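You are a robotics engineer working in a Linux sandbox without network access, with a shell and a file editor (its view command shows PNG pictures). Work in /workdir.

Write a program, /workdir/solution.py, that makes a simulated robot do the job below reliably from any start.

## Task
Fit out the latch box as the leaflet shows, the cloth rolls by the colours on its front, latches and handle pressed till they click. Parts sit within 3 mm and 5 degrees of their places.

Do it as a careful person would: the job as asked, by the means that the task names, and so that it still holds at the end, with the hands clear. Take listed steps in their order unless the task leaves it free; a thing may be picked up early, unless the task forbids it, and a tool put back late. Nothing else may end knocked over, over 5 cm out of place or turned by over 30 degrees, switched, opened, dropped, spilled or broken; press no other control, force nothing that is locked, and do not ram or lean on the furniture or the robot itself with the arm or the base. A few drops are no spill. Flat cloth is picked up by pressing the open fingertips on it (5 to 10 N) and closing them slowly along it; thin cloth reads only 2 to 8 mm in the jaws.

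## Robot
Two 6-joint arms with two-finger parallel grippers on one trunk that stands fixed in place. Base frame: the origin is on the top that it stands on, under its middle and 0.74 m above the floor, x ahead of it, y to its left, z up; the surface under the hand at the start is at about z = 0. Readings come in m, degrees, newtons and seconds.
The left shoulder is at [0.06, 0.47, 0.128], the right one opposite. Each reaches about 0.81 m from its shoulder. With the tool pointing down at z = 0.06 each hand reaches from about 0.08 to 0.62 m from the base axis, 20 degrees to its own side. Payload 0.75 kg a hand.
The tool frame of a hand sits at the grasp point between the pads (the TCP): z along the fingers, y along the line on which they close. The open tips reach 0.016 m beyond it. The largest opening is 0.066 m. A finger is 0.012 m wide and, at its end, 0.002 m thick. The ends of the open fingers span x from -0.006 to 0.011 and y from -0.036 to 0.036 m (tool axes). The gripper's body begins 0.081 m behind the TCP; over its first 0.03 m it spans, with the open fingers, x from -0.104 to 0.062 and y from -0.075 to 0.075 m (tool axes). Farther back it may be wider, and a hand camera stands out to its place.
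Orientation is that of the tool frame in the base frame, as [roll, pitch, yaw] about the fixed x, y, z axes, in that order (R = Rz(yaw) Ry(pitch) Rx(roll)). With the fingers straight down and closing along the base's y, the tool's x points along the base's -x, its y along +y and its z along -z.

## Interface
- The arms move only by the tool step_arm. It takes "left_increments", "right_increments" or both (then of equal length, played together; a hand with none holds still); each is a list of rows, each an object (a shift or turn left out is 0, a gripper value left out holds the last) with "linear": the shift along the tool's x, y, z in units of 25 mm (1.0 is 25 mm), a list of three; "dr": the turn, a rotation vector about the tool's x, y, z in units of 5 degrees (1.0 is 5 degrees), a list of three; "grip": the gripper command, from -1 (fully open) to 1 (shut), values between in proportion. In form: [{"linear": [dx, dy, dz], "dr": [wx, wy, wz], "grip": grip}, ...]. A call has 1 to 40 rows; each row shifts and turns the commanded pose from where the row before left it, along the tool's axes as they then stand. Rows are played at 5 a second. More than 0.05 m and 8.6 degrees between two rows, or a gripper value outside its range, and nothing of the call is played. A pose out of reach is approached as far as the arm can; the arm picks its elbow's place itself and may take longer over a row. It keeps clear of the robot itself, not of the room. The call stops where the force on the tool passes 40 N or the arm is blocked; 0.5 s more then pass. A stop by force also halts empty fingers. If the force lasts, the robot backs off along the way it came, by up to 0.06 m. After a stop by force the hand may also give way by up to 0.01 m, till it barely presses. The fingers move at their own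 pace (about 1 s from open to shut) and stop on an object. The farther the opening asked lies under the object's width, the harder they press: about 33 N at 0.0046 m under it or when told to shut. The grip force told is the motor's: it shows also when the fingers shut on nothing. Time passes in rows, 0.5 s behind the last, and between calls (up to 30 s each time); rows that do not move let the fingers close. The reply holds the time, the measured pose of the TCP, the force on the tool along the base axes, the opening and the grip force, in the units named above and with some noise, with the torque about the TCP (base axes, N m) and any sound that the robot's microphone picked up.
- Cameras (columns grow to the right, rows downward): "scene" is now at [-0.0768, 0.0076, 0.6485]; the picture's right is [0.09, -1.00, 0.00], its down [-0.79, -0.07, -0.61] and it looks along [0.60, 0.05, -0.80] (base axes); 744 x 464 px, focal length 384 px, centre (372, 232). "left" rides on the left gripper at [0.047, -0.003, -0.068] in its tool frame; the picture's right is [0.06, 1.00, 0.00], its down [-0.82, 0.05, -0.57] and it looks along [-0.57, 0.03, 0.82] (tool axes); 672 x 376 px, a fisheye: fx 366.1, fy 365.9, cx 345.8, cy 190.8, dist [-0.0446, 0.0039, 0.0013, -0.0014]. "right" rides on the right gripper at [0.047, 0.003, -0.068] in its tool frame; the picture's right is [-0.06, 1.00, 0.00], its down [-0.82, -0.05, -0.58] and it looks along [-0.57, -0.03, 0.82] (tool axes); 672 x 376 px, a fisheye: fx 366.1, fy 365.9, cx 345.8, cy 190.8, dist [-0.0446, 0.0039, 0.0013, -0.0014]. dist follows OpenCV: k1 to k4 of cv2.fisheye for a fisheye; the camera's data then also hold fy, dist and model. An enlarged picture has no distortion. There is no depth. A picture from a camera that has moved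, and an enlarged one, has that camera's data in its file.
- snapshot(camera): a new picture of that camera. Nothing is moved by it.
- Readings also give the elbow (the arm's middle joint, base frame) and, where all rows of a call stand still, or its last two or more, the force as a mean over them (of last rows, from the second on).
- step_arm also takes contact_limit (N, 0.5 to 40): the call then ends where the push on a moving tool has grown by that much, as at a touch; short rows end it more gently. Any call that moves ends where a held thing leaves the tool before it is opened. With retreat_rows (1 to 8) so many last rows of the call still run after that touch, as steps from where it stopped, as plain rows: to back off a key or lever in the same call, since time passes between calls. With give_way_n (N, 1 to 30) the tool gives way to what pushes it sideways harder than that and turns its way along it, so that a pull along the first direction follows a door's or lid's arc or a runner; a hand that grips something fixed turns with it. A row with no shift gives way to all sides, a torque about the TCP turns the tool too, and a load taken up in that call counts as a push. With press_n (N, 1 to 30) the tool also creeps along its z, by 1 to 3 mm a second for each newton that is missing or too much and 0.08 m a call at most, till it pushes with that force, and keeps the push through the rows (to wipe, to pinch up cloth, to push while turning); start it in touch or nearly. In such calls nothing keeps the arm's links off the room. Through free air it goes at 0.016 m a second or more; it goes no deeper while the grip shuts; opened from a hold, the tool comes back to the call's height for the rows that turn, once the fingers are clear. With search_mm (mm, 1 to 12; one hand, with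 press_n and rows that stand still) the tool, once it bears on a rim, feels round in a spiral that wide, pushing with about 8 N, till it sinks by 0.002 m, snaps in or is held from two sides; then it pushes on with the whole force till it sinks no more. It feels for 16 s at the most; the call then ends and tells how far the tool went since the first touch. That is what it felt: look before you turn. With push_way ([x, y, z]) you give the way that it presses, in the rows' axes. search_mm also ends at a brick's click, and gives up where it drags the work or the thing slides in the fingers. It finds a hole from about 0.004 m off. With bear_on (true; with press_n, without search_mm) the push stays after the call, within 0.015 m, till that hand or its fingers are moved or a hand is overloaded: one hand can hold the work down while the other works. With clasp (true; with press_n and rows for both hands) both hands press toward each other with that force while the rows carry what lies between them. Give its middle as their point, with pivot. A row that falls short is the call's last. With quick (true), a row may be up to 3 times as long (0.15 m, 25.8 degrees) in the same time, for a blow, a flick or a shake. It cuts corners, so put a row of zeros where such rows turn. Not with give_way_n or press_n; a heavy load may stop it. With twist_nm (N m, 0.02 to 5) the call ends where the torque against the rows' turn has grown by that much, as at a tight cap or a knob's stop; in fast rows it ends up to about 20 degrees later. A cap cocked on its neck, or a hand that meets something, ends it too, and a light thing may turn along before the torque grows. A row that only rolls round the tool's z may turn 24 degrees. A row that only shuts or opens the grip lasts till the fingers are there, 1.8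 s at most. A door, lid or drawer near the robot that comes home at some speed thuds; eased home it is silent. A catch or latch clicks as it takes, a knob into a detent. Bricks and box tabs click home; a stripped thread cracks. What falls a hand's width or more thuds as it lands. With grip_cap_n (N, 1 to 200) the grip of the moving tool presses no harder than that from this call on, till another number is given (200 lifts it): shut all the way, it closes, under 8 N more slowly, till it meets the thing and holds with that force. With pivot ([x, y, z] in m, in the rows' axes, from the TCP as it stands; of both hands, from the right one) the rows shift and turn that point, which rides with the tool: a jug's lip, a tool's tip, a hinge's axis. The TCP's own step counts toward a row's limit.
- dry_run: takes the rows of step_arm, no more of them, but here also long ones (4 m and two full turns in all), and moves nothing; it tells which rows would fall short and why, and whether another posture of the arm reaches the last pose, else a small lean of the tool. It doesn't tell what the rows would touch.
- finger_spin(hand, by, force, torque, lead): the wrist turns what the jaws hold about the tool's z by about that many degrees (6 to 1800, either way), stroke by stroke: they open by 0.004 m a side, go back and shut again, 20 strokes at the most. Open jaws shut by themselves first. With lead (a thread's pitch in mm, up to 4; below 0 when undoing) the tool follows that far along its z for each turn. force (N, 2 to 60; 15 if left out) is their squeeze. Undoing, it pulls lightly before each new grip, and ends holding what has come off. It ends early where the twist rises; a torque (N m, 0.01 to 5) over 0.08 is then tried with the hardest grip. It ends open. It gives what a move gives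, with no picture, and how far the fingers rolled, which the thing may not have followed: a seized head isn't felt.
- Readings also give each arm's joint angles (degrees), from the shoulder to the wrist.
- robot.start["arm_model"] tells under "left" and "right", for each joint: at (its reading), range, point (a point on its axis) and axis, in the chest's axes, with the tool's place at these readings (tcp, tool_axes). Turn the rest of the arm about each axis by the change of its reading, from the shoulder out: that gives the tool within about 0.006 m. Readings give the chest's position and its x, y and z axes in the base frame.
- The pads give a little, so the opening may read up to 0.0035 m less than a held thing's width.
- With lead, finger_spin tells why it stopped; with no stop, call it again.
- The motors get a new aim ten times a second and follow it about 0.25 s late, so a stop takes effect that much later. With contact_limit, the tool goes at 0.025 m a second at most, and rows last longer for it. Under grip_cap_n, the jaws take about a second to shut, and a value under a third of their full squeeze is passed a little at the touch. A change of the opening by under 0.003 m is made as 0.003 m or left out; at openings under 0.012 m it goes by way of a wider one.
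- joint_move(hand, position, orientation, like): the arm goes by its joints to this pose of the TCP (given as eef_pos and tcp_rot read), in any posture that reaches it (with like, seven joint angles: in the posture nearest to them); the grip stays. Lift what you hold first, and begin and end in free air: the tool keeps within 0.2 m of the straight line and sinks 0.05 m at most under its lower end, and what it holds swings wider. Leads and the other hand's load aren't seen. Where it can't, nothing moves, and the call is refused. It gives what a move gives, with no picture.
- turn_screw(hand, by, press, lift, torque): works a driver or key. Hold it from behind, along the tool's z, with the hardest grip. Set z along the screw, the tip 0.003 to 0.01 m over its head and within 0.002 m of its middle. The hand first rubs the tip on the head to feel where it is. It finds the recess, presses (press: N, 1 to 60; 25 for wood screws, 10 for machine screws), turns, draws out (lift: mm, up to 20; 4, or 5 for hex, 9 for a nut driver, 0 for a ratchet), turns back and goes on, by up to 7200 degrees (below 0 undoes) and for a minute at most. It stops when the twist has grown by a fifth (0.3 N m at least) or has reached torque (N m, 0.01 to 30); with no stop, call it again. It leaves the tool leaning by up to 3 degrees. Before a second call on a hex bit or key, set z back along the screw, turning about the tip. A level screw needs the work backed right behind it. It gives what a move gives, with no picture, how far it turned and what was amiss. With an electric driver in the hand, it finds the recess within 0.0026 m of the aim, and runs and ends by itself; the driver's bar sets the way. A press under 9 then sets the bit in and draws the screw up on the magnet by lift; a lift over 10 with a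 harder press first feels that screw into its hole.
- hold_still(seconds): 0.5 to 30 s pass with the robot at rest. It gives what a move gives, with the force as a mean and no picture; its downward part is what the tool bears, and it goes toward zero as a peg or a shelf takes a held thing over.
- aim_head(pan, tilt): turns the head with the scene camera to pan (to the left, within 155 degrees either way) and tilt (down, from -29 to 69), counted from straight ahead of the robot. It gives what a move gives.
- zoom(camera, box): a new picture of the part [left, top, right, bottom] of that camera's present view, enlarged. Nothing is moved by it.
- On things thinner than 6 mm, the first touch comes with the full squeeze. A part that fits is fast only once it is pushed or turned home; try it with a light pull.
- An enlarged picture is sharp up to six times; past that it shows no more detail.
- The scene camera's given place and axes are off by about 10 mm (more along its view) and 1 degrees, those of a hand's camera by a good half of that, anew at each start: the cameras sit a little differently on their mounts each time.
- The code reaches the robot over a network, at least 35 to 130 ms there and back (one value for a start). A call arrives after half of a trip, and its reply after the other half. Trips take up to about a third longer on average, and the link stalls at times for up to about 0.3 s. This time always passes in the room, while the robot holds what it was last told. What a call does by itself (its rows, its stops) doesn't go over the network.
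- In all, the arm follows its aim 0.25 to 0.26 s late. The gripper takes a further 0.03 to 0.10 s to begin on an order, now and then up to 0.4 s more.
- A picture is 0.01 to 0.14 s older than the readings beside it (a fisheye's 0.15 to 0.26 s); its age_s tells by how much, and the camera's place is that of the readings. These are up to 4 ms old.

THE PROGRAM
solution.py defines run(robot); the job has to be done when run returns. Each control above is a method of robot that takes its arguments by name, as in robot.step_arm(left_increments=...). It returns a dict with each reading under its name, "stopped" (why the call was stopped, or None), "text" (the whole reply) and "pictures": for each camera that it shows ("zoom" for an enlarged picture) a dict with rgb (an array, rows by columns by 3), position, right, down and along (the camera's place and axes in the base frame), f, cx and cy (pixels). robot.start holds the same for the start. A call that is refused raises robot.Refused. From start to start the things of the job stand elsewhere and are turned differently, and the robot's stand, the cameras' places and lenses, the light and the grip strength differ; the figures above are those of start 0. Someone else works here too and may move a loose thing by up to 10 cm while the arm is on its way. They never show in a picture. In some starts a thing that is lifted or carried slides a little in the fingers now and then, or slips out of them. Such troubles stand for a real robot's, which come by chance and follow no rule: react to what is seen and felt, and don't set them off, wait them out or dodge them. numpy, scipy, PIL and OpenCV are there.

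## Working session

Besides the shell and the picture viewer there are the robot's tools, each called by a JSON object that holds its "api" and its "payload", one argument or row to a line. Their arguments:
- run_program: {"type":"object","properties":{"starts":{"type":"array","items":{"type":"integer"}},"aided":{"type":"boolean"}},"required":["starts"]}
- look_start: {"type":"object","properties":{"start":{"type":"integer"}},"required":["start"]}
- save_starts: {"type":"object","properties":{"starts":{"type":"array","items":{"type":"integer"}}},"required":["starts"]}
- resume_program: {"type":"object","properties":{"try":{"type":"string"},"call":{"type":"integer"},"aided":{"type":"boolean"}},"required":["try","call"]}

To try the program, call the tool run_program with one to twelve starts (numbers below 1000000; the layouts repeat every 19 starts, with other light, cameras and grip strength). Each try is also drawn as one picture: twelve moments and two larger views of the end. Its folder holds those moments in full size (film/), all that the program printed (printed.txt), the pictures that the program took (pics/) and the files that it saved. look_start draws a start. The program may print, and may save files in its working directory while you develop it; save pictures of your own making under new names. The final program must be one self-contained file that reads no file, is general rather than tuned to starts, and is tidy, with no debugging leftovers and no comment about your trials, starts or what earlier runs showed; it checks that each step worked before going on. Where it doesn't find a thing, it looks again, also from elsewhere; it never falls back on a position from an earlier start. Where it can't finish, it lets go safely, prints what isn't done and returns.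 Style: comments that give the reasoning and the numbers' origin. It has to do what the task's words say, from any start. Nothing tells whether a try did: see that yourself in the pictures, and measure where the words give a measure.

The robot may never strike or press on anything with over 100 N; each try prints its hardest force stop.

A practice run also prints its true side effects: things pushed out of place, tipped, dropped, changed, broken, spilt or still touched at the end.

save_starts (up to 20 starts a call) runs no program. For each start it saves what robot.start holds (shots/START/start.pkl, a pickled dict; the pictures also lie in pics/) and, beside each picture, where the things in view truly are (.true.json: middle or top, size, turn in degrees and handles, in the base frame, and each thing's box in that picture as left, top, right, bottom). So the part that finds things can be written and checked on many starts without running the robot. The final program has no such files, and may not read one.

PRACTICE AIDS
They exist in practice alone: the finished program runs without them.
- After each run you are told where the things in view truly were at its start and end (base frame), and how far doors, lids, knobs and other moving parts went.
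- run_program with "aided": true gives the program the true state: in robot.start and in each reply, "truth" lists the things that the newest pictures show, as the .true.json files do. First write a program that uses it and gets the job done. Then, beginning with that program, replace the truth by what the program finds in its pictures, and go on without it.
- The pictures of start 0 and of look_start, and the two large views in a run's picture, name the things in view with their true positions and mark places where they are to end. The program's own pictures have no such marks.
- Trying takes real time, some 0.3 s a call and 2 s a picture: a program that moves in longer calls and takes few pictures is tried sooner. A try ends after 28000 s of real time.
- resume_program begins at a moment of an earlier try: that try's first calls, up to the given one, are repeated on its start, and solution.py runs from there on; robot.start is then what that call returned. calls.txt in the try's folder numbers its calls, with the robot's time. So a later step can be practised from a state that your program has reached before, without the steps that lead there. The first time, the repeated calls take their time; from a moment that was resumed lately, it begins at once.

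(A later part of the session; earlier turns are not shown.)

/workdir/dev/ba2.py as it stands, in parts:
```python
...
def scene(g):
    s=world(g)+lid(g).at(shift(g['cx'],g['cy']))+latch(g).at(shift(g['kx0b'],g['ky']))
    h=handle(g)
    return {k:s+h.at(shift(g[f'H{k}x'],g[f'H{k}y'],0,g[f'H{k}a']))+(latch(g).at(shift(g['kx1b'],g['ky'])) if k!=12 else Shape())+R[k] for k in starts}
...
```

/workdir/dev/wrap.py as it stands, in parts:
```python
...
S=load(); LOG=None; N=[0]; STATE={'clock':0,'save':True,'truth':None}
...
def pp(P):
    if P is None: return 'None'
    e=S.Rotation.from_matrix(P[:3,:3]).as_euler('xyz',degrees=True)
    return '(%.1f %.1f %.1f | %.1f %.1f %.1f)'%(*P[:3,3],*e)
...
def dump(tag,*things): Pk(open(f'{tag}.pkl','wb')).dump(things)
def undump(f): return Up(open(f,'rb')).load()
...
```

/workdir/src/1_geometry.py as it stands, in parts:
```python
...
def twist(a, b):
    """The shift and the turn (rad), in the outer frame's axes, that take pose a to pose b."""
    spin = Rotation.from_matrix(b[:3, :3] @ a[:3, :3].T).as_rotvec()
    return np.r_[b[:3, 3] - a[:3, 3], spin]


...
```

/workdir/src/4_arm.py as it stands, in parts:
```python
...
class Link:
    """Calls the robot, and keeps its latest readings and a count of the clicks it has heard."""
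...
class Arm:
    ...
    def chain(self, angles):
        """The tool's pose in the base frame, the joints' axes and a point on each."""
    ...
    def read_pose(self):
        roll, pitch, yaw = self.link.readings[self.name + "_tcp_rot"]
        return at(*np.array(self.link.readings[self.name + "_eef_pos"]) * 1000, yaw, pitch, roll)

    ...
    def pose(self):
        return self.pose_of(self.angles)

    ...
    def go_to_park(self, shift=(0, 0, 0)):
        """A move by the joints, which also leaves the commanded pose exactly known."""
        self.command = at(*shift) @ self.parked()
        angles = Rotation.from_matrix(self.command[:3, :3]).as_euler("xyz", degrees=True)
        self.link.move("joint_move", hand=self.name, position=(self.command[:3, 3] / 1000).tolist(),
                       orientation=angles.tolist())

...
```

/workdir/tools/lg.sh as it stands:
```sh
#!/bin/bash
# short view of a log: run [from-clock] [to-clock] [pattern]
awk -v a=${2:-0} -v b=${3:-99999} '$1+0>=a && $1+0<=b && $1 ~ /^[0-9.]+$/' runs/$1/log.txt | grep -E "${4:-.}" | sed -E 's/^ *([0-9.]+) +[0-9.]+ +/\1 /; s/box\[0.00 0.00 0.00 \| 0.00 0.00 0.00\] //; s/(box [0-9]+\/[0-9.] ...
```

```bash
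cd /workdir; W=230 tools/lg.sh 020_start48 1080 1240 "=====|PRINT|heard|put/|sight|fit |<<|slid" | cut -c1-250 | head -60
```

```text
1086.0 ===== lid (175.0 0.2 10.0 | 0.0 0.0 -0.0) -> (-0.6 0.1 74.0 | 0.0 0.0 0.2) 0.3s ('right', 'cost 0.5', 'via', '(-0.6 0.1 74.0 | 0.0 0.0 0.2)', 'tilt 12 12', 'bend 58 82')
1095.9 fit 137 look W0 0.78/0.78 0.7s cam[0.02 0.03 0.03 | -0.04 -0.21 0.12] box 657/0.88 board 461/0.84 lid 1507/0.68[0.03 0.03 0.00 | 0.00 0.00 0.06]
1095.9 slid? 1511/0.68 [-0.01 0.00 0.00 | 0.00 -0.00 -0.00]
1095.9 sight lid (175.0 0.2 10.0 | 0.0 0 0.1) 1.00 ERR [ 0.   0.2 -0.1]
1101.2 fit 138 look W1 0.65/0.69/0.69 1.3s cam[-0.36 0.16 -0.19 | 0.20 -0.26 -0.06] box 113/0.85 board 172/0.94 lid 603/0.57[-0.46 -0.12 0.00 | 0.00 -0.00 -0.07]
1101.2 slid? 603/0.56 [-0.00 -0.00 0.00 | 0.00 -0.00 -0.00]
1101.2 sight lid (174.6 0.1 10.0 | 0.0 0.0 -0.0) 0.83 ERR [-0.4  0.1 -0.1]
1117.4 persist/put/travel r n=17 to (-0.7 0.9 172.8 | -179.8 11.8 -89.4) off [-0.53 -1.05 -0.92 | 0.05 -0.09 -0.11] F [-3. -5. -6.] load (-1.0 -0.9 115.7 | 0 0.1 0.1)
1117.4 fit 139 look W0 0.76/0.73 1.5s cam[-0.03 -0.17 -0.44 | -0.11 0.02 -0.02] box 1073/0.82 board 744/0.85 lid 1788/0.70[0.43 0.13 -0.75 | -0.05 -0.69 -0.05]
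1117.4 slid? 1794/0.70 [0.27 0.01 -0.01 | -0.03 -0.34 -0.00]
1117.4 sight lid (-0.6 -0.8 115.0 | -0.1 -0.6 0.1) 1.03 ERR [ 0.1  0.2 -0.1]
1121.2 put/settle/glide r n=1 to (-0.7 0.5 163.9 | 179.6 11.8 -89.5) off [0.86 -0.71 -0.47 | -0.10 0.07 -0.16] F [-4. -9. -6.] load (0.2 -0.7 107.0 | -0.1 0.1 0.1)
1121.2 fit 140 look W0 0.77/0.77 1.2s cam[0.07 -0.06 0.25 | 0.07 -0.11 0.01] box 1080/0.83 board 837/0.85 short 82/0.53 lid 1803/0.72[0.35 -0.01 0.28 | -0.00 -0.39 0.06]
1121.2 slid? 1804/0.73 [0.00 -0.00 0.00 | 0.00 -0.03 -0.00]
1121.2 sight lid (0.6 -0.7 107.3 | -0.1 -0.3 0.1) 1.06 ERR [0.4 0.3 0.2]
1132.2 put/nudge/trace r n=7 to (-0.1 1.8 150.9 | 178.7 10.4 -89.2) off [-0.08 0.09 -0.21 | 0.04 0.07 0.08] F [-3. -3. -4.] load (-0.8 0.1 94.3 | -1.5 0.6 0.8)
1134.4 persist/put/glide r n=5 to (-0.6 0.5 133.4 | 179.3 11.8 -89.6) off [0.81 0.19 -0.47 | 0.12 -0.06 -0.05] F [ 7. 13.  3.] load (0.3 0.4 76.5 | 0.1 0 0.2)
1134.4 fit 141 look W0 0.78/0.78 1.0s cam[0.06 0.07 -0.15 | 0.03 -0.02 0.00] box 886/0.82 board 873/0.82 long 77/0.56 short 53/0.39 lid 1670/0.77[0.07 0.24 -0.26 | 0.09 0.01 -0.02]
1134.4 slid? 1660/0.77 [-0.00 0.01 -0.01 | -0.01 0.01 -0.01]
1134.4 sight lid (0.3 0.7 76.3 | 0.2 0 0.2) 1.14 ERR [ 0.3 -0.4  0.2]
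1144.3 put/nudge/trace r n=3 to (-0.6 0 130.5 | 179.3 12.2 -89.4) off [0.24 -0.17 1.03 | 0.14 -0.04 -0.02] F [ 1.  3. -0.] load (-0.3 0.1 75.0 | 0.5 0 0.4)
1144.3 fit 142 look W0 0.75/0.75 1.1s cam[-0.08 -0.18 0.01 | -0.02 0.00 -0.01] box 873/0.77 board 870/0.84 long 77/0.49 short 72/0.56 short 54/0.40 lid 1635/0.72[-0.11 -0.27 0.09 | -0.08 0.08 -0.05]
1144.3 slid? 1626/0.72 [-0.01 0.00 -0.00 | 0.00 0.03 0.00]
1144.3 sight lid (-0.4 -0.2 75.1 | 0.4 0.0 0.3) 1.06 ERR [ 0.6 -0.4  0. ]
1149.3 fit 143 look W0 0.75/0.75 1.0s cam[0.05 0.03 0.47 | -0.02 0.04 0.04] box 919/0.81 board 958/0.83 long 85/0.51 short 65/0.49 lid 1636/0.69[-0.33 -0.05 0.00 | 0.00 0.00 -0.08]
1149.3 slid? 1642/0.70 [-0.00 0.01 0.00 | -0.00 -0.00 0.00]
1149.3 sight lid (-0.7 -0.3 74.0 | 0 0.0 0.3) 1.02 ERR [-0.7 -0.3 -0.1]
1149.3 ===== latch (-20.3 -400.0 11.4 | 0.0 0.0 -0.2) -> (-1.2 143.0 70.5 | 0.0 0.0 0.2) 16.4s ('right', 'cost 10.5', 'via', '(-1.2 143.0 70.5 | 0.0 0.0 0.2)', 'tilt 12 12', 'bend 142 38')
1175.0 fit 144 look W0 0.88/0.88 0.7s cam[0.00 -0.16 0.29 | -0.09 0.09 -0.03] box 87/0.84 board 1832/0.87 latch 115/1.00[0.03 -0.12 0.00 | 0.00 0.00 0.04] lid[0.00 0.00 0.00 | 0.00 0.00 0.00]
1175.0 slid? 114/0.99 [0.00 -0.01 0.00 | 0.00 -0.00 0.07]
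1175.0 sight latch (-20.3 -400.1 11.4 | 0.0 0.0 -0.1) 1.00 
1181.6 fit 145 look W0 0.87/0.86 0.5s cam[0.10 -0.03 -0.02 | -0.05 -0.03 -0.03] box 32/0.66 board 856/0.87 latch 82/0.95[0.03 -0.00 0.00 | 0.00 -0.00 0.05] lid[0.00 0.00 0.00 | 0.00 0.00 0.00]
1181.6 slid? 82/0.95 [0.00 0.00 0.00 | 0.00 -0.00 0.07]
1181.6 sight latch (-20.2 -400.1 11.4 | 0.0 0.0 -0.1) 0.95 
1199.0 persist/put/travel r n=35 to (-0.9 141.9 142.2 | 179.4 12.1 -90.0) off [-1.08 -1.39 2.66 | 0.06 -0.21 -0.03] F [ -6. -15. -10.] load (-2.2 141.7 103.3 | 0.1 -0.2 0.2)
1199.0 fit 146 look W0 0.65/0.66/0.65 1.1s cam[0.49 0.36 0.32 | -0.06 0.03 0.05] box 520/0.61 board 161/0.74 latch 121/0.83[0.79 0.63 0.02 | 0.43 -0.04 -0.01] lid 791/0.62[0.29 -0.16 0.00 | -0.00 0.00 -0.05]
1199.0 slid? 116/0.82 [0.08 -0.17 0.43 | 0.64 -0.05 -0.02]
1199.0 sight latch (-1.4 142.3 103.3 | 0.5 -0.3 0.2) 0.83 
1202.1 put/settle/glide r n=2 to (-1.1 141.9 133.5 | 179.3 11.6 -90.0) off [1.12 -0.30 3.36 | 0.05 -0.02 -0.06] F [ -8. -22.  -9.] load (-0.1 142.7 95.0 | 0.1 0 0.2)
1203.9 fit 147 look W0 0.63/0.63/0.63 1.2s cam[0.11 0.01 0.44 | 0.03 -0.02 0.02] box 415/0.63 board 155/0.76 latch 119/0.86[0.20 -0.43 0.60 | -0.31 -0.00 -0.00] lid 865/0.55[0.04 0.05 0.00 | 0.00 -0.00 0.02]
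1203.9 slid? 119/0.84 [0.02 -0.00 -0.13 | -0.35 0.15 0.13]
1203.9 sight latch (-0.9 142.2 91.1 | -0.9 -0.1 0.2) 0.86 
1211.9 put/settle/glide r n=1 to (-1.2 142.1 131.3 | 179.4 11.9 -89.9) off [1.01 -1.09 0.99 | -0.15 -0.15 -0.35] F [-3. -8. -4.] load (-0.1 141.8 90.7 | -0.1 -0.1 -0.1)
1217.8 put/nudge/trace r n=6 to (-1.3 142.8 120.4 | 179.4 10.9 -90.2) off [0.73 -0.04 2.49 | 0.12 -0.11 0.06] F [ -6. -17.  -8.] load (-0.5 142.9 81.2 | -0.9 -0.2 0.0)
1219.4 persist/put/glide r n=2 to (-1.2 142.1 115.1 | 179.4 11.9 -90.0) off [0.15 0.54 -0.54 | 0.08 0.03 -0.20] F [ 8. 22.  4.] load (-1.1 143.6 72.9 | 0.1 0.0 0.0)
1221.2 put/nudge/trace r n=3 to (-1.1 142.2 112.2 | 179.2 11.7 -90.2) off [0.13 0.61 1.90 | 0.36 -0.10 0.02] F [-1. -4. -0.] load (-1.0 143.8 72.4 | 0.2 0.0 0.0)
1221.2 fit 148 look W0 0.67/0.67/0.60 1.3s cam[-0.27 -0.29 -0.05 | -0.17 0.10 0.00] box 474/0.64 board 169/0.74 latch 92/0.63[-0.41 -0.54 0.08 | -0.20 0.13 0.06] lid 845/0.68[-0.05 0.37 0.00 | -0.00 0.00 -0.02]
1221.2 slid? 92/0.62 [-0.00 -0.31 -0.03 | -0.61 0.05 0.06]
1221.2 slid? 90/0.71 [0.22 30.07 11.77 | 55.41 -0.22 -0.32]
1221.2 sight latch (-1.2 173.4 84.3 | 55.4 0 -0.2) 0.71 
1225.3 PRINT Trying again: the latch does not sit right.
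1225.3 PRINT Trying again: no clear way was found for the hand.
1225.3 PRINT Setback: no clear way was found for the hand.
1234.2 << step_arm stopped in row 5 (right hand): the force on the tool passed its limit at 40 N (the readings are from after the stop); the commanded pose is now the measured one ['stops so far: 1, the hardest at 40 N', 'stopped 
1234.2 persist/put/travel r n=45 to (-19.9 -393.0 83.7 | 179.2 -43.4 -90.0) off [17.06 515.95 76.63 | 54.73 -0.94 0.15] F [ -9. -26.  -7.] load (-2.3 153.4 130.2 | 54.7 -0.9 -0.3)
1234.2 PRINT Trying again: stopped in row 5 (right hand): the force on the tool passed its limit at 40 N (the readings are from after the stop); the commanded pose is now the measured one.
```

```bash
cd /workdir; W=330 tools/lg.sh 020_start48 1226 1385 "=====|PRINT|heard|<<|travel|glide|sight" | cut -c1-400 | head -40; grep -m3 -B1 -A1 "out of reach" runs/020_start45/log.txt | cut -c1-600
```

```text
1234.2 << step_arm stopped in row 5 (right hand): the force on the tool passed its limit at 40 N (the readings are from after the stop); the commanded pose is now the measured one ['stops so far: 1, the hardest at 40 N', 'stopped in row 5 (right hand): the force on the tool passed its limit at 40 N (the readings are from after t
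1234.2 persist/put/travel r n=45 to (-19.9 -393.0 83.7 | 179.2 -43.4 -90.0) off [17.06 515.95 76.63 | 54.73 -0.94 0.15] F [ -9. -26.  -7.] load (-2.3 153.4 130.2 | 54.7 -0.9 -0.3)
1234.2 PRINT Trying again: stopped in row 5 (right hand): the force on the tool passed its limit at 40 N (the readings are from after the stop); the commanded pose is now the measured one.
1243.5 << step_arm None ['stops so far: 1, the hardest at 40 N']
1244.7 << step_arm None ['stops so far: 1, the hardest at 40 N']
1244.7 persist/put/travel r n=40 to (-19.8 -392.9 83.5 | 179.3 -43.3 -90.1) off [0.55 5.65 -3.70 | 1.73 -0.49 -0.46] F [-3. -4. -0.] load (-19.1 -392.9 37.3 | 1.8 -0.5 -0.5)
1244.7 sight latch (-19.2 -392.9 36.1 | -1.4 -0.4 -0.6) 0.88 
1247.2 << step_arm None ['stops so far: 1, the hardest at 40 N']
1247.2 put/settle/glide r n=2 to (-19.8 -395.3 76.5 | 179.3 -40.2 -90.0) off [0.50 4.01 -3.33 | 1.08 0.05 -0.25] F [-0.  1. -1.] load (-19.6 -395.2 28.9 | 1.1 0.1 -0.2)
1248.6 << step_arm None ['stops so far: 1, the hardest at 40 N']
1248.6 put/settle/glide r n=1 to (-19.8 -395.3 76.6 | 179.3 -40.2 -90.0) off [0.43 2.94 -3.34 | 0.87 -0.00 0.02] F [ 2. -1. -3.] load (-19.6 -396.4 29.0 | 0.9 0 0.0)
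1250.6 << step_arm None ['stops so far: 1, the hardest at 40 N']
1252.2 << step_arm None ['stops so far: 1, the hardest at 40 N']
1252.2 put/settle/glide r n=2 to (-19.8 -395.3 76.6 | 179.3 -40.2 -90.0) off [0.36 2.58 -2.12 | 0.47 0.11 0.25] F [ 1.  2. -2.] load (-19.7 -397.1 30.2 | 0.5 0.1 0.3)
1254.0 << step_arm None ['stops so far: 1, the hardest at 40 N']
1255.4 << step_arm None ['stops so far: 1, the hardest at 40 N']
1255.4 put/settle/glide r n=1 to (-19.8 -395.3 76.6 | 179.3 -40.2 -90.0) off [-0.25 1.17 -0.51 | 0.26 0.04 0.00] F [-2. -2.  1.] load (-20.3 -398.6 31.9 | 0.3 0.0 0.0)
1255.4 sight latch (-20.0 -424.6 47.6 | -46.9 0.1 0.0) 0.93 
1260.7 << step_arm None ['stops so far: 1, the hardest at 40 N']
1260.7 put/settle/glide r n=16 to (-20.0 -400.0 71.9 | 179.3 7.0 -90.1) off [-2.87 2.91 -3.03 | 0.95 0.03 0.37] F [ 6. -4.  0.] load (-23.0 -396.4 27.3 | 0.9 0.0 0.4)
1262.1 << step_arm None ['stops so far: 1, the hardest at 40 N']
1262.1 put/settle/glide r n=1 to (-19.9 -400.0 72.0 | 179.3 7.0 -90.2) off [-2.81 3.03 -2.88 | 0.98 0.44 0.55] F [-4. -1. -5.] load (-23.1 -396.3 27.5 | 1.0 0.4 0.6)
1263.5 << step_arm None ['stops so far: 1, the hardest at 40 N']
1263.5 put/settle/glide r n=1 to (-19.9 -400.0 72.0 | 179.3 7.0 -90.2) off [-1.66 2.10 -1.55 | 0.54 0.18 0.59] F [-2. -1. -1.] load (-21.8 -397.5 28.9 | 0.5 0.2 0.6)
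1265.3 << step_arm None ['stops so far: 1, the hardest at 40 N']
1266.7 << step_arm None ['stops so far: 1, the hardest at 40 N']
1266.7 put/settle/glide r n=1 to (-19.9 -400.0 72.0 | 179.3 7.0 -90.2) off [-1.68 1.09 -0.92 | 0.45 0.38 0.22] F [-1. -0. -2.] load (-22.0 -398.6 29.5 | 0.4 0.4 0.2)
1268.5 << step_arm None ['stops so far: 1, the hardest at 40 N']
1270.2 << step_arm stopped in row 6 (right hand): the force on the tool passed its limit at 40 N (the readings are from after the stop); the commanded pose is now the measured one ['stops so far: 2, the hardest at 40 N', 'stopped in row 6 (right hand): the force on the tool passed its limit at 40 N (the readings are from after t
1272.2 << step_arm None ['stops so far: 2, the hardest at 40 N']
1272.2 put_aside/persist/glide r n=4 to (-18.7 -398.3 81.0 | 179.7 8.3 -90.2) off [0.15 -4.81 6.56 | -1.52 0.13 0.14] F [ 4. -2.  4.] load (-18.5 -403.2 45.9 | -0.2 -0.3 0.1)
1272.2 PRINT Trying again: stopped in row 6 (right hand): the force on the tool passed its limit at 40 N (the readings are from after the stop); the commanded pose is now the measured one.
1274.5 << step_arm None ['stops so far: 2, the hardest at 40 N']
1274.5 persist/put/travel r n=5 to (-19.9 -400.0 83.0 | 179.3 7.0 -90.2) off [-0.44 -4.43 6.79 | -1.21 -0.09 -0.02] F [-2.  3. -4.] load (-20.4 -405.3 48.2 | -1.2 -0.1 -0.0)
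1274.5 sight latch (-20.8 -405.4 48.9 | -2.2 0.1 0.1) 0.79 
1277.3 << step_arm None ['stops so far: 2, the hardest at 40 N']
1277.3 put/settle/glide r n=3 to (-19.8 -400.3 73.2 | 179.5 7.8 -90.3) off [0.32 -2.88 4.46 | -1.06 0.10 0.34] F [ 0.  1. -5.] load (-19.7 -403.7 36.9 | -1.0 0.1 0.3)
1278.8 << step_arm None ['stops so far: 2, the hardest at 40 N']
1278.8 put/settle/glide r n=1 to (-19.8 -400.2 73.2 | 179.5 7.8 -90.3) off [-0.48 -3.41 2.98 | -1.02 0.30 0.28] F [ 1. -0. -7.] load (-20.7 -404.1 35.4 | -1.0 0.3 0.3)
1280.8 << step_arm None ['stops so far: 2, the hardest at 40 N']
1513.8 371.0      sight handle (-0.6 0.9 114.1 | -1.0 1.0 -0.3) 0.81 
1517.7 371.1    << step_arm None ["right hand out of reach, approached as far as the arm can: row 2 (row 2: the arm would meet the robot's body; short by 0.005 m and 0.0 degrees)"]
1517.7 371.1   release/let_go/glide r n=6 to (-51.6 3.5 155.1 | -90.1 -1.5 -90.3) off [32.49 -0.14 -0.66 | -0.09 0.21 0.19] F [ 2. -9.  2.] op 22.9 
1517.7 371.1 PRINT Setback: a pose was out of reach.
1517.7 371.8 fit 173 look W2 0.44/0.48/0.67 0.6s cam[-8.53 -6.68 1.60 | -0.99 1.39 -1.48] box 50/0.06[-0.00 0.00 0.00 | 0.00 0.00 0.00]
```

```bash
cd /workdir; W=200 tools/lg.sh 020_start45 0 3600 "=====.*(latch|handle|lid)|PRINT|heard|handle|survey [0-9]" | cut -c1-200 | head -60
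```

```text
10.7 survey 7.5s
10.7 handle 7 (131.4 -357.8 17.7 | 19.6 90.0 0.0) 121 0.92 0.92
95.2 fit 018 look W0 0.77/0.77 0.8s cam[0.09 -0.25 -0.09 | -0.09 0.04 -0.11] board 271/0.90 short 10/0.57 lid 48/0.40 handle 58/0.38 long 240/0.75[0.17 -0.14 0.00 | 0.00 0.00 -0.06]
169.0 fit 028 look W0 0.87/0.87 1.2s cam[-0.07 0.22 0.09 | 0.00 -0.01 -0.03] box 1965/0.88 board 667/0.79 handle 9/0.56 short 159/0.74[-0.08 0.21 0.04 | 0.01 0.01 -0.05]
983.1 fit 123 look W0 0.70/0.70/0.70 1.6s cam[0.08 0.13 -0.08 | 0.04 -0.10 0.07] box 571/0.88 board 256/0.59 short 77/0.48 short 62/0.26 handle 7/0.57 roll 337/0.89[0.11 0.16 -0.22 | 0.06 -0.04 0.10]
1075.7 survey 0.8s
1075.7 ===== lid (174.8 0.1 10.0 | 0.0 0.0 0.0) -> (-0.2 1.0 74.0 | 0.0 0.0 -0.0) 0.3s ('right', 'cost 1.7', 'via', '(-0.2 1.0 74.0 | 0.0 0.0 -0.0)', 'tilt 24 24', 'bend 55 81')
1086.7 PRINT Setback: the lid is not seen where it was.
1099.0 survey 17.5s
1099.0 handle 7 (131.4 -357.8 17.7 | 19.7 90.0 0.0) 121 0.93 0.93
1099.0 ===== lid (169.0 -71.2 10.0 | 0.0 0.0 -0.0) -> (-0.5 0.8 74.0 | 0.0 0.0 -0.0) 0.3s ('right', 'cost 0.5', 'via', '(-0.5 0.8 74.0 | 0.0 0.0 -0.0)', 'tilt 12 12', 'bend 63 68')
1181.5 ===== latch (-20.3 -400.0 11.4 | 0.0 0.0 -0.4) -> (-0.1 144.0 70.5 | 0.0 0.0 -0.0) 21.8s ('right', 'cost 6.6', 'via', '(-145.0 -178.0 8.0 | -90.0 0.0 0.0)', 'tilt 55 35', 'bend 123 86')
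1250.1 ===== latch (-146.5 -176.5 8.0 | -90.0 0.0 -1.4) -> (-0.1 144.0 70.5 | 0.0 0.0 -0.0) 10.9s ('left', 'cost 6.1', 'via', '(-0.1 144.0 70.5 | 0.0 0.0 -0.0)', 'tilt 45 45', 'bend 74 123')
1341.6 ===== latch (-0.3 143.3 71.4 | -0.3 -0.1 -0.3) -> (0.1 143.6 70.5 | 0.0 0.0 -0.1) 1.9s ('left', 'cost 0.5', 'via', '(0.1 143.6 70.5 | 0.0 0.0 179.9)', 'tilt 12 12', 'bend 99 99')
1371.0 << step_arm None ['heard: snap']
1375.8 ===== latch (59.8 -400.0 11.4 | 0.0 0.0 -0.4) -> (-0.5 -142.4 70.5 | 0.0 0.0 -0.0) 1.7s ('right', 'cost 1.0', 'via', '(-0.5 -142.4 70.5 | 0.0 0.0 -0.0)', 'tilt 12 12', 'bend 127 103')
1397.9 fit 162 look W0 0.82/0.82 0.4s cam[0.20 0.06 0.02 | -0.04 0.01 -0.04] box 27/0.53 board 824/0.87 handle 106/0.52 latch 90/0.79[0.07 -0.01 0.00 | -0.00 0.00 0.11] lid[0.00 0.00 0.00 | 0.00 0.00 
1435.7 fit 166 look W0 0.73/0.73 0.7s cam[0.05 -0.51 -0.04 | -0.01 0.04 0.01] box 657/0.84 board 757/0.79 handle 22/0.59 latch 134/0.92[0.14 -0.15 -0.10 | 0.34 0.06 0.01] lid 1092/0.60[0.14 0.08 0.00 
1440.0 << step_arm None ['heard: snap']
1445.8 ===== handle (131.4 -357.8 17.7 | 19.7 90.0 0.0) -> (-0.1 0.9 113.0 | 0.0 0.0 0.2) 18.7s ('right', 'cost 9.4', 'via', '(-0.1 0.9 113.0 | 0.0 0.0 0.2)', 'tilt 0 90', 'bend 102 79')
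1472.0 fit 168 look W0 0.83/0.84 0.5s cam[-0.10 -0.09 -0.50 | -0.14 -0.11 0.05] box 91/0.81 board 1377/0.86 handle 272/0.75[-0.06 0.09 0.00 | 0.00 -0.00 0.03] lid 104/0.77[-0.07 0.11 0.00 | 0.00 -0.00
1472.0 sight handle (131.3 -357.7 17.7 | 19.7 90.0 0.0) 0.75 
1480.3 fit 169 look W1 0.83/0.89/0.90 0.9s cam[0.37 0.00 -1.00 | -0.08 -0.66 -0.08] board 254/0.89 handle 136/0.90[-0.10 0.04 0.00 | 0.00 0.00 -0.09] lid[0.00 0.00 0.00 | 0.00 0.00 0.00]
1480.3 sight handle (131.2 -357.7 17.7 | 19.8 90.0 0.0) 0.90 
1497.3 fit 170 look W0 0.64/0.64/0.64 1.6s cam[-0.15 0.06 0.29 | -0.05 -0.20 -0.15] box 310/0.77 board 55/0.60 handle 340/0.78[0.47 0.13 0.88 | -0.09 0.01 -0.08] lid 634/0.52[-0.13 -0.41 0.00 | 0.00 -
1497.3 sight handle (-3.8 2.2 140.6 | 0.4 0.8 0.2) 0.78 
1504.3 fit 171 look W0 0.62/0.62/0.63 1.4s cam[0.00 -0.05 -0.17 | -0.08 -0.01 -0.04] box 278/0.79 board 26/0.12 handle 335/0.78[-0.21 -0.12 -0.16 | -0.05 0.25 -0.02] lid 692/0.49[0.10 0.03 0.00 | 0.00
1504.3 sight handle (-0.9 0.6 128.5 | 0.0 0.7 0.1) 0.78 
1513.8 fit 172 look W0 0.63/0.63/0.61 1.5s cam[0.28 0.02 0.03 | -0.04 -0.01 0.01] box 260/0.82 board 32/0.12 handle 317/0.81[0.11 -0.05 -0.04 | 0.08 -0.01 -0.02] lid 761/0.51[-0.11 0.14 0.00 | 0.00 -0
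1513.8 sight handle (-0.6 0.9 114.1 | -1.0 1.0 -0.3) 0.81 
1517.7 PRINT Setback: a pose was out of reach.
1530.4 survey 6.5s
1530.4 handle 7 (-67.7 13.6 10.0 | 0.0 0.0 0.1) 204 0.43 0.58
1540.9 survey 4.8s
1540.9 handle 7 (-67.7 13.6 10.0 | 0.0 0.0 0.1) 39 0.23 0.58
1549.6 survey 3.9s
1549.6 handle 7 (-67.7 13.6 10.0 | 0.0 0.0 0.1) 61 0.38 0.58
1559.0 survey 6.6s
1559.0 handle 7 (-67.7 13.6 10.0 | 0.0 0.0 0.1) 52 0.44 0.58
1573.1 fit 181 look W0 0.86/0.85 0.4s cam[0.10 0.42 0.33 | -0.07 -0.03 -0.03] box 246/0.70 board 999/0.90 handle 35/0.46
1573.1 survey 3.5s
1573.1 handle 7 (-18.8 -131.4 11.7 | -2.3 -2.9 95.1) 64 0.25 0.57
1580.5 fit 183 look W0 0.85/0.63 0.3s cam[-0.03 0.14 -0.11 | -0.05 -0.02 -0.11] box 255/0.80 board 338/0.91 handle 18/0.17
1580.5 survey 3.3s
1580.5 handle 7 (-18.8 -131.4 11.7 | -2.3 -2.9 95.1) 34 0.74 0.57
1589.3 fit 185 look W0 0.79/0.62 0.4s cam[0.02 -0.25 0.06 | -0.01 0.10 -0.12] box 288/0.61 board 573/0.89 handle 20/0.00
1589.3 survey 4.3s
1589.3 handle 7 None 105 0.09 0.21
1600.5 survey 3.2s
1600.5 handle 7 (-138.5 -393.6 31.7 | 89.0 60.4 105.3) 45 0.53 0.68
1607.6 survey 2.9s
1607.6 handle 7 (-138.5 -393.6 31.7 | 89.0 60.4 105.3) 42 0.36 0.68
1616.1 survey 2.8s
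1616.1 handle 7 (-138.5 -393.6 31.7 | 89.0 60.4 105.3) 135 0.19 0.68
1630.5 survey 4.2s
1630.5 handle 7 (-138.5 -393.6 31.7 | 89.0 60.4 105.3) 62 0.34 0.68
1638.3 survey 4.2s
1638.3 handle 7 (-138.5 -393.6 31.7 | 89.0 60.4 105.3) 70 0.24 0.68
1648.0 survey 8.1s
1648.0 handle 7 (-138.5 -393.6 31.7 | 89.0 60.4 105.3) 65 0.31 0.68
```

```bash
cd /workdir; W=420 tools/lg.sh 020_start48 1300 1385 "=====|PRINT|reach|travel|glide|sight" | cut -c1-420 | head -20; python3 - <<'E'
import sys; sys.path.insert(0,'/workdir/dev')
from wrap import *
job,=undump('runs/020_start45/setback1517.pkl'); a=job.arms[0]
print(a.lengths,a.shoulder,pp(a.read_pose()),np.degrees(a.angles),a.chain(a.angles)[2],job.scene.whole.pose[:3,3],a.base[:3,3])
E
ls runs/020_start45/film
```

```text
1300.1 persist/put/glide r n=2 to (-19.9 -400.3 55.6 | 179.6 8.3 -90.2) off [-0.90 -0.31 -0.25 | -0.13 0.20 0.02] F [-2. -0. -7.] load (-21.0 -400.4 14.2 | -0.1 0.2 0.0)
1301.9 sight latch (-21.4 -400.5 11.9 | -0.1 1.9 0.5) 0.92 
1306.1 release/let_go/glide r n=5 to (-18.7 -407.0 92.6 | 177.8 8.2 -89.9) off [-2.87 -1.82 0.64 | -0.54 0.61 0.54] F [-2. -2.  1.] 
1306.1 sight latch (-21.0 -400.4 11.4 | 0.0 0.0 0.4) 0.99 
1314.5 ===== latch (-21.0 -400.5 11.4 | 0.0 0.0 0.3) -> (-1.0 143.1 70.5 | 0.0 0.0 0.2) 14.2s ('right', 'cost 10.4', 'via', '(-1.0 143.1 70.5 | 0.0 0.0 0.2)', 'tilt 12 12', 'bend 142 39')
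1336.9 move/grasp/travel r n=22 to (-20.9 -409.2 91.2 | 180.0 12.0 -89.7) off [0.30 0.30 -0.92 | 0.04 -0.28 0.24] F [ 5. -2. -6.] 
1336.9 sight latch (-20.9 -400.4 11.4 | 0.0 0.0 0.3) 0.99 
1340.0 grasp/settle/glide r n=3 to (-20.9 -405.4 73.6 | -180.0 12.0 -89.7) off [-0.01 0.22 0.75 | -0.01 0.00 -0.32] F [-4.  1. -4.] 
1341.2 << step_arm None ["right hand out of reach, approached as far as the arm can: row 3 (row 3: the arm would meet the robot's body; short by 0.005 m and 0.0 degrees)", 'stops so far: 2, the hardest at 40 N']
1341.2 move/grasp/glide r n=3 to (-20.9 -400.8 52.1 | 180.0 12.0 -89.7) off [0.54 -1.40 4.63 | 0.41 -0.06 -0.16] F [-1. -2.  9.] 
1344.4 grasp/let_go/glide r n=6 to (-20.5 -410.7 95.5 | 180.0 12.4 -89.9) off [-2.79 1.54 -2.88 | -0.26 0.22 0.22] F [-2. -2.  2.] 
1344.4 PRINT Setback: a pose was out of reach.
1351.3 ===== latch (-20.9 -400.5 11.4 | 0.0 0.0 0.3) -> (-1.0 143.1 70.5 | 0.0 0.0 0.2) 13.6s ('right', 'cost 10.5', 'via', '(-1.0 143.1 70.5 | 0.0 0.0 0.2)', 'tilt 12 12', 'bend 142 38')
1373.1 move/grasp/travel r n=22 to (-20.9 -409.2 91.2 | -180.0 12.0 -89.7) off [-0.70 1.46 -3.49 | 0.16 0.17 -0.01] F [ 1. -1. -5.] 
1373.1 sight latch (-21.0 -400.4 11.4 | 0.0 0.0 0.3) 0.99 
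1376.0 grasp/settle/glide r n=2 to (-21.0 -405.4 73.6 | 180.0 12.0 -89.7) off [1.28 0.22 -0.63 | -0.05 -0.13 -0.08] F [-4. -1. -4.] 
1378.9 << step_arm None ["right hand out of reach, approached as far as the arm can: row 3 (row 3: the arm would meet the robot's body; short by 0.004 m and 0.0 degrees)", 'stops so far: 2, the hardest at 40 N']
1378.9 move/grasp/glide r n=3 to (-21.0 -400.9 52.1 | 180.0 12.0 -89.7) off [0.00 0.02 3.71 | 0.24 -0.29 -0.26] F [ 0. -2.  8.] 
1382.1 grasp/let_go/glide r n=5 to (-21.4 -408.7 94.3 | -179.7 12.3 -89.7) off [0.63 -1.48 1.36 | 0.14 0.03 0.34] F [ 0. -1.  4.] 
1382.1 PRINT Setback: a pose was out of reach.
[305.89 300.04 199.81] [  59.9 -470.   128. ] (225.9 -6.9 152.8 | -90.5 -4.3 -91.1) [ 94.13  47.93  78.56 -86.46  93.94  32.34] [[  59.9  -470.    128.  ]
 [  59.9  -470.    128.  ]
 [  43.53 -243.52  332.97]
 [  26.14   -2.93  154.54]
 [  26.14   -2.93  154.54]
 [ 225.9    -6.9   152.8 ]] [-327.74    4.03  646.46] [-247.14    3.83    0.  ]
00_0s.png
01_92s.png
02_161s.png
03_318s.png
04_613s.png
05_937s.png
06_1160s.png
07_1589s.png
08_2195s.png
09_2855s.png
10_3173s.png
11_3523s.png
```

View /workdir/runs/020_start45/film.png

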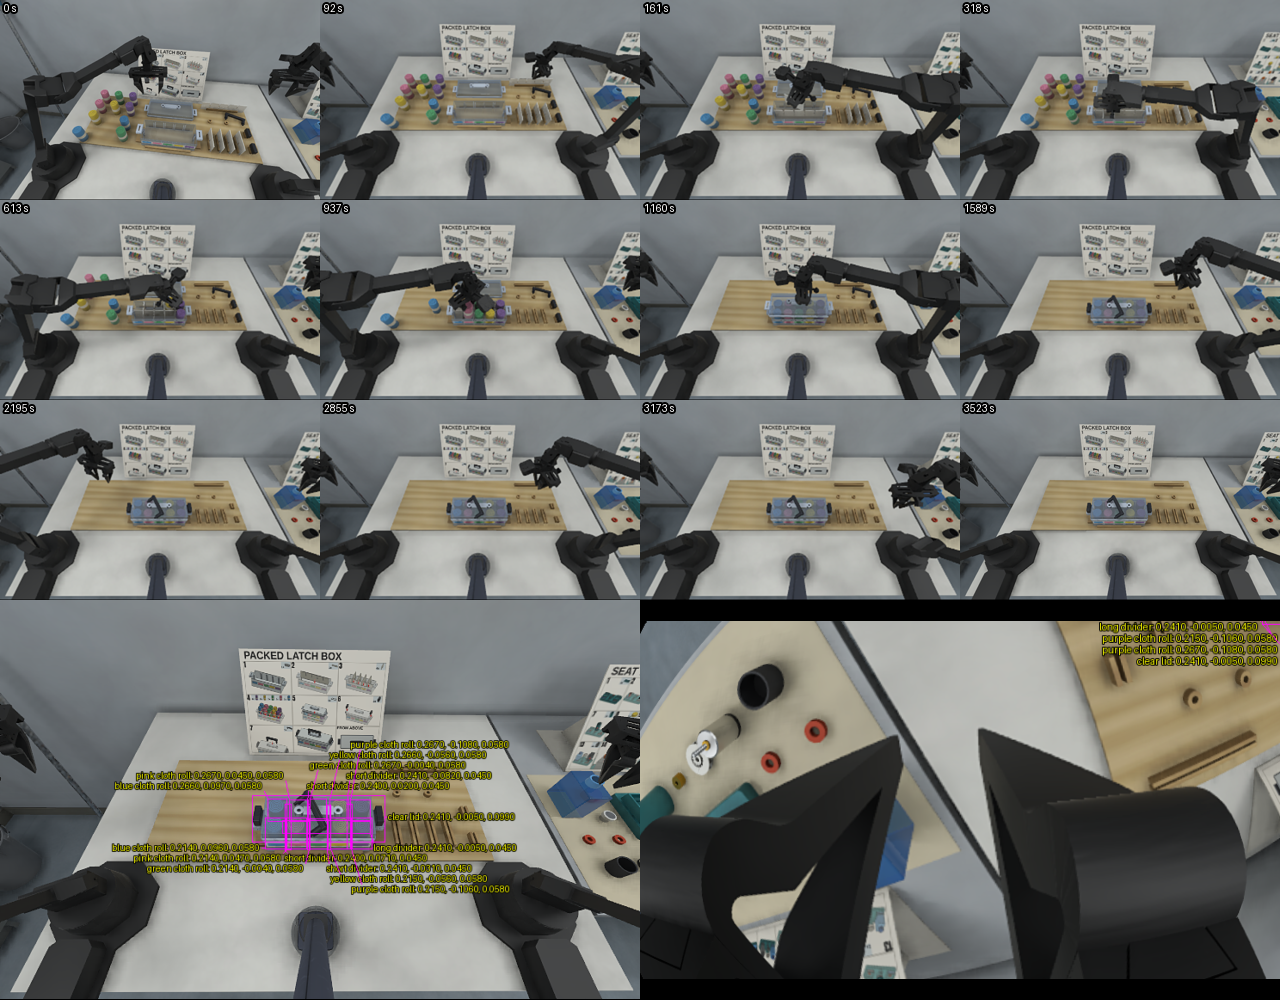

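```bash
cd /workdir; for s in 42 52 45 48; do ls -l --time-style=full-iso runs/020_start$s/f001.jpg runs/020_start$s/log.txt | awk '{print $7}' | cut -c1-8 | tr '\n' ' '; tail -1 runs/020_start$s/log.txt | cut -c1-14; done
cat > solution.py <<'E'
import sys; sys.path.insert(0,'/workdir/dev')
from wrap import *
import re
def run(robot):
    link=S.Link(robot); arm=S.Arm(link,'right'); left=S.Arm(link,'left'); left.go_to_park(); arm.go_to_park()
    out=[]
    def probe(tag,poses):
        rows=[]; last=arm.command
        for P in poses:
            by=S.twist(last,P); ax=last[:3,:3].T
            rows.append({"linear":(ax@by[:3]/25).tolist(),"dr":(ax@by[3:]/(5*S.DEG)).tolist()}); last=P
        try: t=robot.dry_run(right_increments=rows)['text']
        except robot.Refused as e: t='REFUSED '+str(e)
        out.append((tag,poses,t))
    for az in (-20,10,45,80):
      for yaw in (0,90,-90):
        for lean in (0,12,-12,35,-35):
          for z in (30,60,110):
            if z!=60 and lean not in (0,): continue
            u=np.array([np.cos(az*S.DEG),np.sin(az*S.DEG)])
            poses=[S.at(*(arm.shoulder[:2]+u*r),z,yaw=yaw)@S.DOWN@S.at(pitch=-lean) for r in np.linspace(300,105,40)]
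            probe(('foot',az,yaw,lean,z),poses)
    for yaw in (0,20,35,50):
      for spin in (90,-90):
        for y in (-56,-6,44,94):
            P=S.at(0,0,0,yaw=yaw)@S.at(pitch=90)@S.at(yaw=spin)
            probe(('mast',yaw,spin,y),[S.at(x,y,155)@P for x in np.linspace(330,135,40)])
    for tl in (0,35,55):
      for yaw in (0,90,-90,180):
        for y in (-100,-6):
            probe(('mastdown',tl,yaw,y),[S.at(x,y,25,yaw=yaw)@S.DOWN@S.at(pitch=-tl) for x in np.linspace(230,35,40)])
    pickle.dump(out,open('probe.pkl','wb'))
    print(out[0][2][:900])
E
```

```text
12:52:53 13:24:43 1767.4 389.3 P
12:52:53 13:22:56 1635.7 371.6 P
12:52:47 13:55:43 3522.9 1297.7 
12:52:52 13:24:44 1762.0 504.0 P
```

{"api": "run_program", "payload": {
  "starts": [0],
  "aided": true
}}

```text
start 0: the program ran to its end; ended at 21 s after 142 calls; force stops 0; side effects: none; picture: runs/021_start0/film.png
truly, at the start (base frame, m): long divider middle [0.456, -0.311, 0.041], turned -90.0 degrees; short divider middle [0.241, -0.211, 0.041], turned -90.0 degrees; short divider middle [0.241, -0.256, 0.041], turned -90.0 degrees; short divider middle [0.241, -0.301, 0.041], turned -90.0 degrees; short divider middle [0.241, -0.346, 0.041], turned -90.0 degrees; blue cloth roll middle [0.29, 0.219, 0.054], turned -90.0 degrees; blue cloth roll middle [0.213, 0.389, 0.054], turned -90.0 degrees; pink cloth roll middle [0.444, 0.389, 0.054], turned -90.0 degrees; pink cloth roll middle [0.367, 0.389, 0.054], turned -90.0 degrees; green cloth roll middle [0.213, 0.219, 0.054], turned -90.0 degrees; green cloth roll middle [0.444, 0.304, 0.054], turned -90.0 degrees; yellow cloth roll middle [0.355, 0.31, 0.054], turned 11.0 degrees; yellow cloth roll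 middle [0.29, 0.389, 0.054], turned -90.0 degrees; purple cloth roll middle [0.444, 0.219, 0.054], turned -90.0 degrees; purple cloth roll middle [0.367, 0.219, 0.054], turned -90.0 degrees; clear lid middle [0.416, -0.006, 0.035], turned -90.0 degrees
truly, at the end (base frame, m): long divider middle [0.456, -0.311, 0.041], turned -90.0 degrees; short divider middle [0.241, -0.211, 0.041], turned -90.0 degrees; short divider middle [0.241, -0.256, 0.041], turned -90.0 degrees; short divider middle [0.241, -0.301, 0.041], turned -90.0 degrees; short divider middle [0.241, -0.346, 0.041], turned -90.0 degrees; blue cloth roll middle [0.29, 0.219, 0.054], turned -90.0 degrees; blue cloth roll middle [0.213, 0.389, 0.054], turned -90.0 degrees; pink cloth roll middle [0.444, 0.389, 0.054], turned -90.0 degrees; pink cloth roll middle [0.367, 0.389, 0.054], turned -90.0 degrees; green cloth roll middle [0.213, 0.219, 0.054], turned -90.0 degrees; green cloth roll middle [0.444, 0.304, 0.054], turned -90.0 degrees; yellow cloth roll middle [0.355, 0.31, 0.054], turned 11.0 degrees; yellow cloth roll middle [0.29, 0.389, 0.054], turned -90.0 degrees; purple cloth roll middle [0.444, 0.219, 0.054], turned -90.0 degrees; purple cloth roll middle [0.367, 0.219, 0.054], turned -90.0 degrees; clear lid middle [0.416, -0.006, 0.035], turned -90.0 degrees
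right hand would fall short: row 33, 34, 35, 36, 37, 38, 39, 40 (row 33: the arm would meet the robot's body; short by 0.007 m and 0.0 degrees; no clear posture reaches the last pose from here)
```

```bash
cd /workdir; ls; wc -l src/*.py; cat solution.py | head -60
```

```text
dev
pics
runs
shots
solution.py
src
start0
tools
   252 src/1_geometry.py
   238 src/2_kit.py
   294 src/3_vision.py
   385 src/4_arm.py
   365 src/5_eyes.py
   155 src/6_plan.py
   353 src/7_job.py
  2042 total
import sys; sys.path.insert(0,'/workdir/dev')
from wrap import *
import re
def run(robot):
    link=S.Link(robot); arm=S.Arm(link,'right'); left=S.Arm(link,'left'); left.go_to_park(); arm.go_to_park()
    out=[]
    def probe(tag,poses):
        rows=[]; last=arm.command
        for P in poses:
            by=S.twist(last,P); ax=last[:3,:3].T
            rows.append({"linear":(ax@by[:3]/25).tolist(),"dr":(ax@by[3:]/(5*S.DEG)).tolist()}); last=P
        try: t=robot.dry_run(right_increments=rows)['text']
        except robot.Refused as e: t='REFUSED '+str(e)
        out.append((tag,poses,t))
    for az in (-20,10,45,80):
      for yaw in (0,90,-90):
        for lean in (0,12,-12,35,-35):
          for z in (30,60,110):
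            if z!=60 and lean not in (0,): continue
            u=np.array([np.cos(az*S.DEG),np.sin(az*S.DEG)])
            poses=[S.at(*(arm.shoulder[:2]+u*r),z,yaw=yaw)@S.DOWN@S.at(pitch=-lean) for r in np.linspace(300,105,40)]
            probe(('foot',az,yaw,lean,z),poses)
    for yaw in (0,20,35,50):
      for spin in (90,-90):
        for y in (-56,-6,44,94):
            P=S.at(0,0,0,yaw=yaw)@S.at(pitch=90)@S.at(yaw=spin)
            probe(('mast',yaw,spin,y),[S.at(x,y,155)@P for x in np.linspace(330,135,40)])
    for tl in (0,35,55):
      for yaw in (0,90,-90,180):
        for y in (-100,-6):
            probe(('mastdown',tl,yaw,y),[S.at(x,y,25,yaw=yaw)@S.DOWN@S.at(pitch=-tl) for x in np.linspace(230,35,40)])
    pickle.dump(out,open('probe.pkl','wb'))
    print(out[0][2][:900])
```

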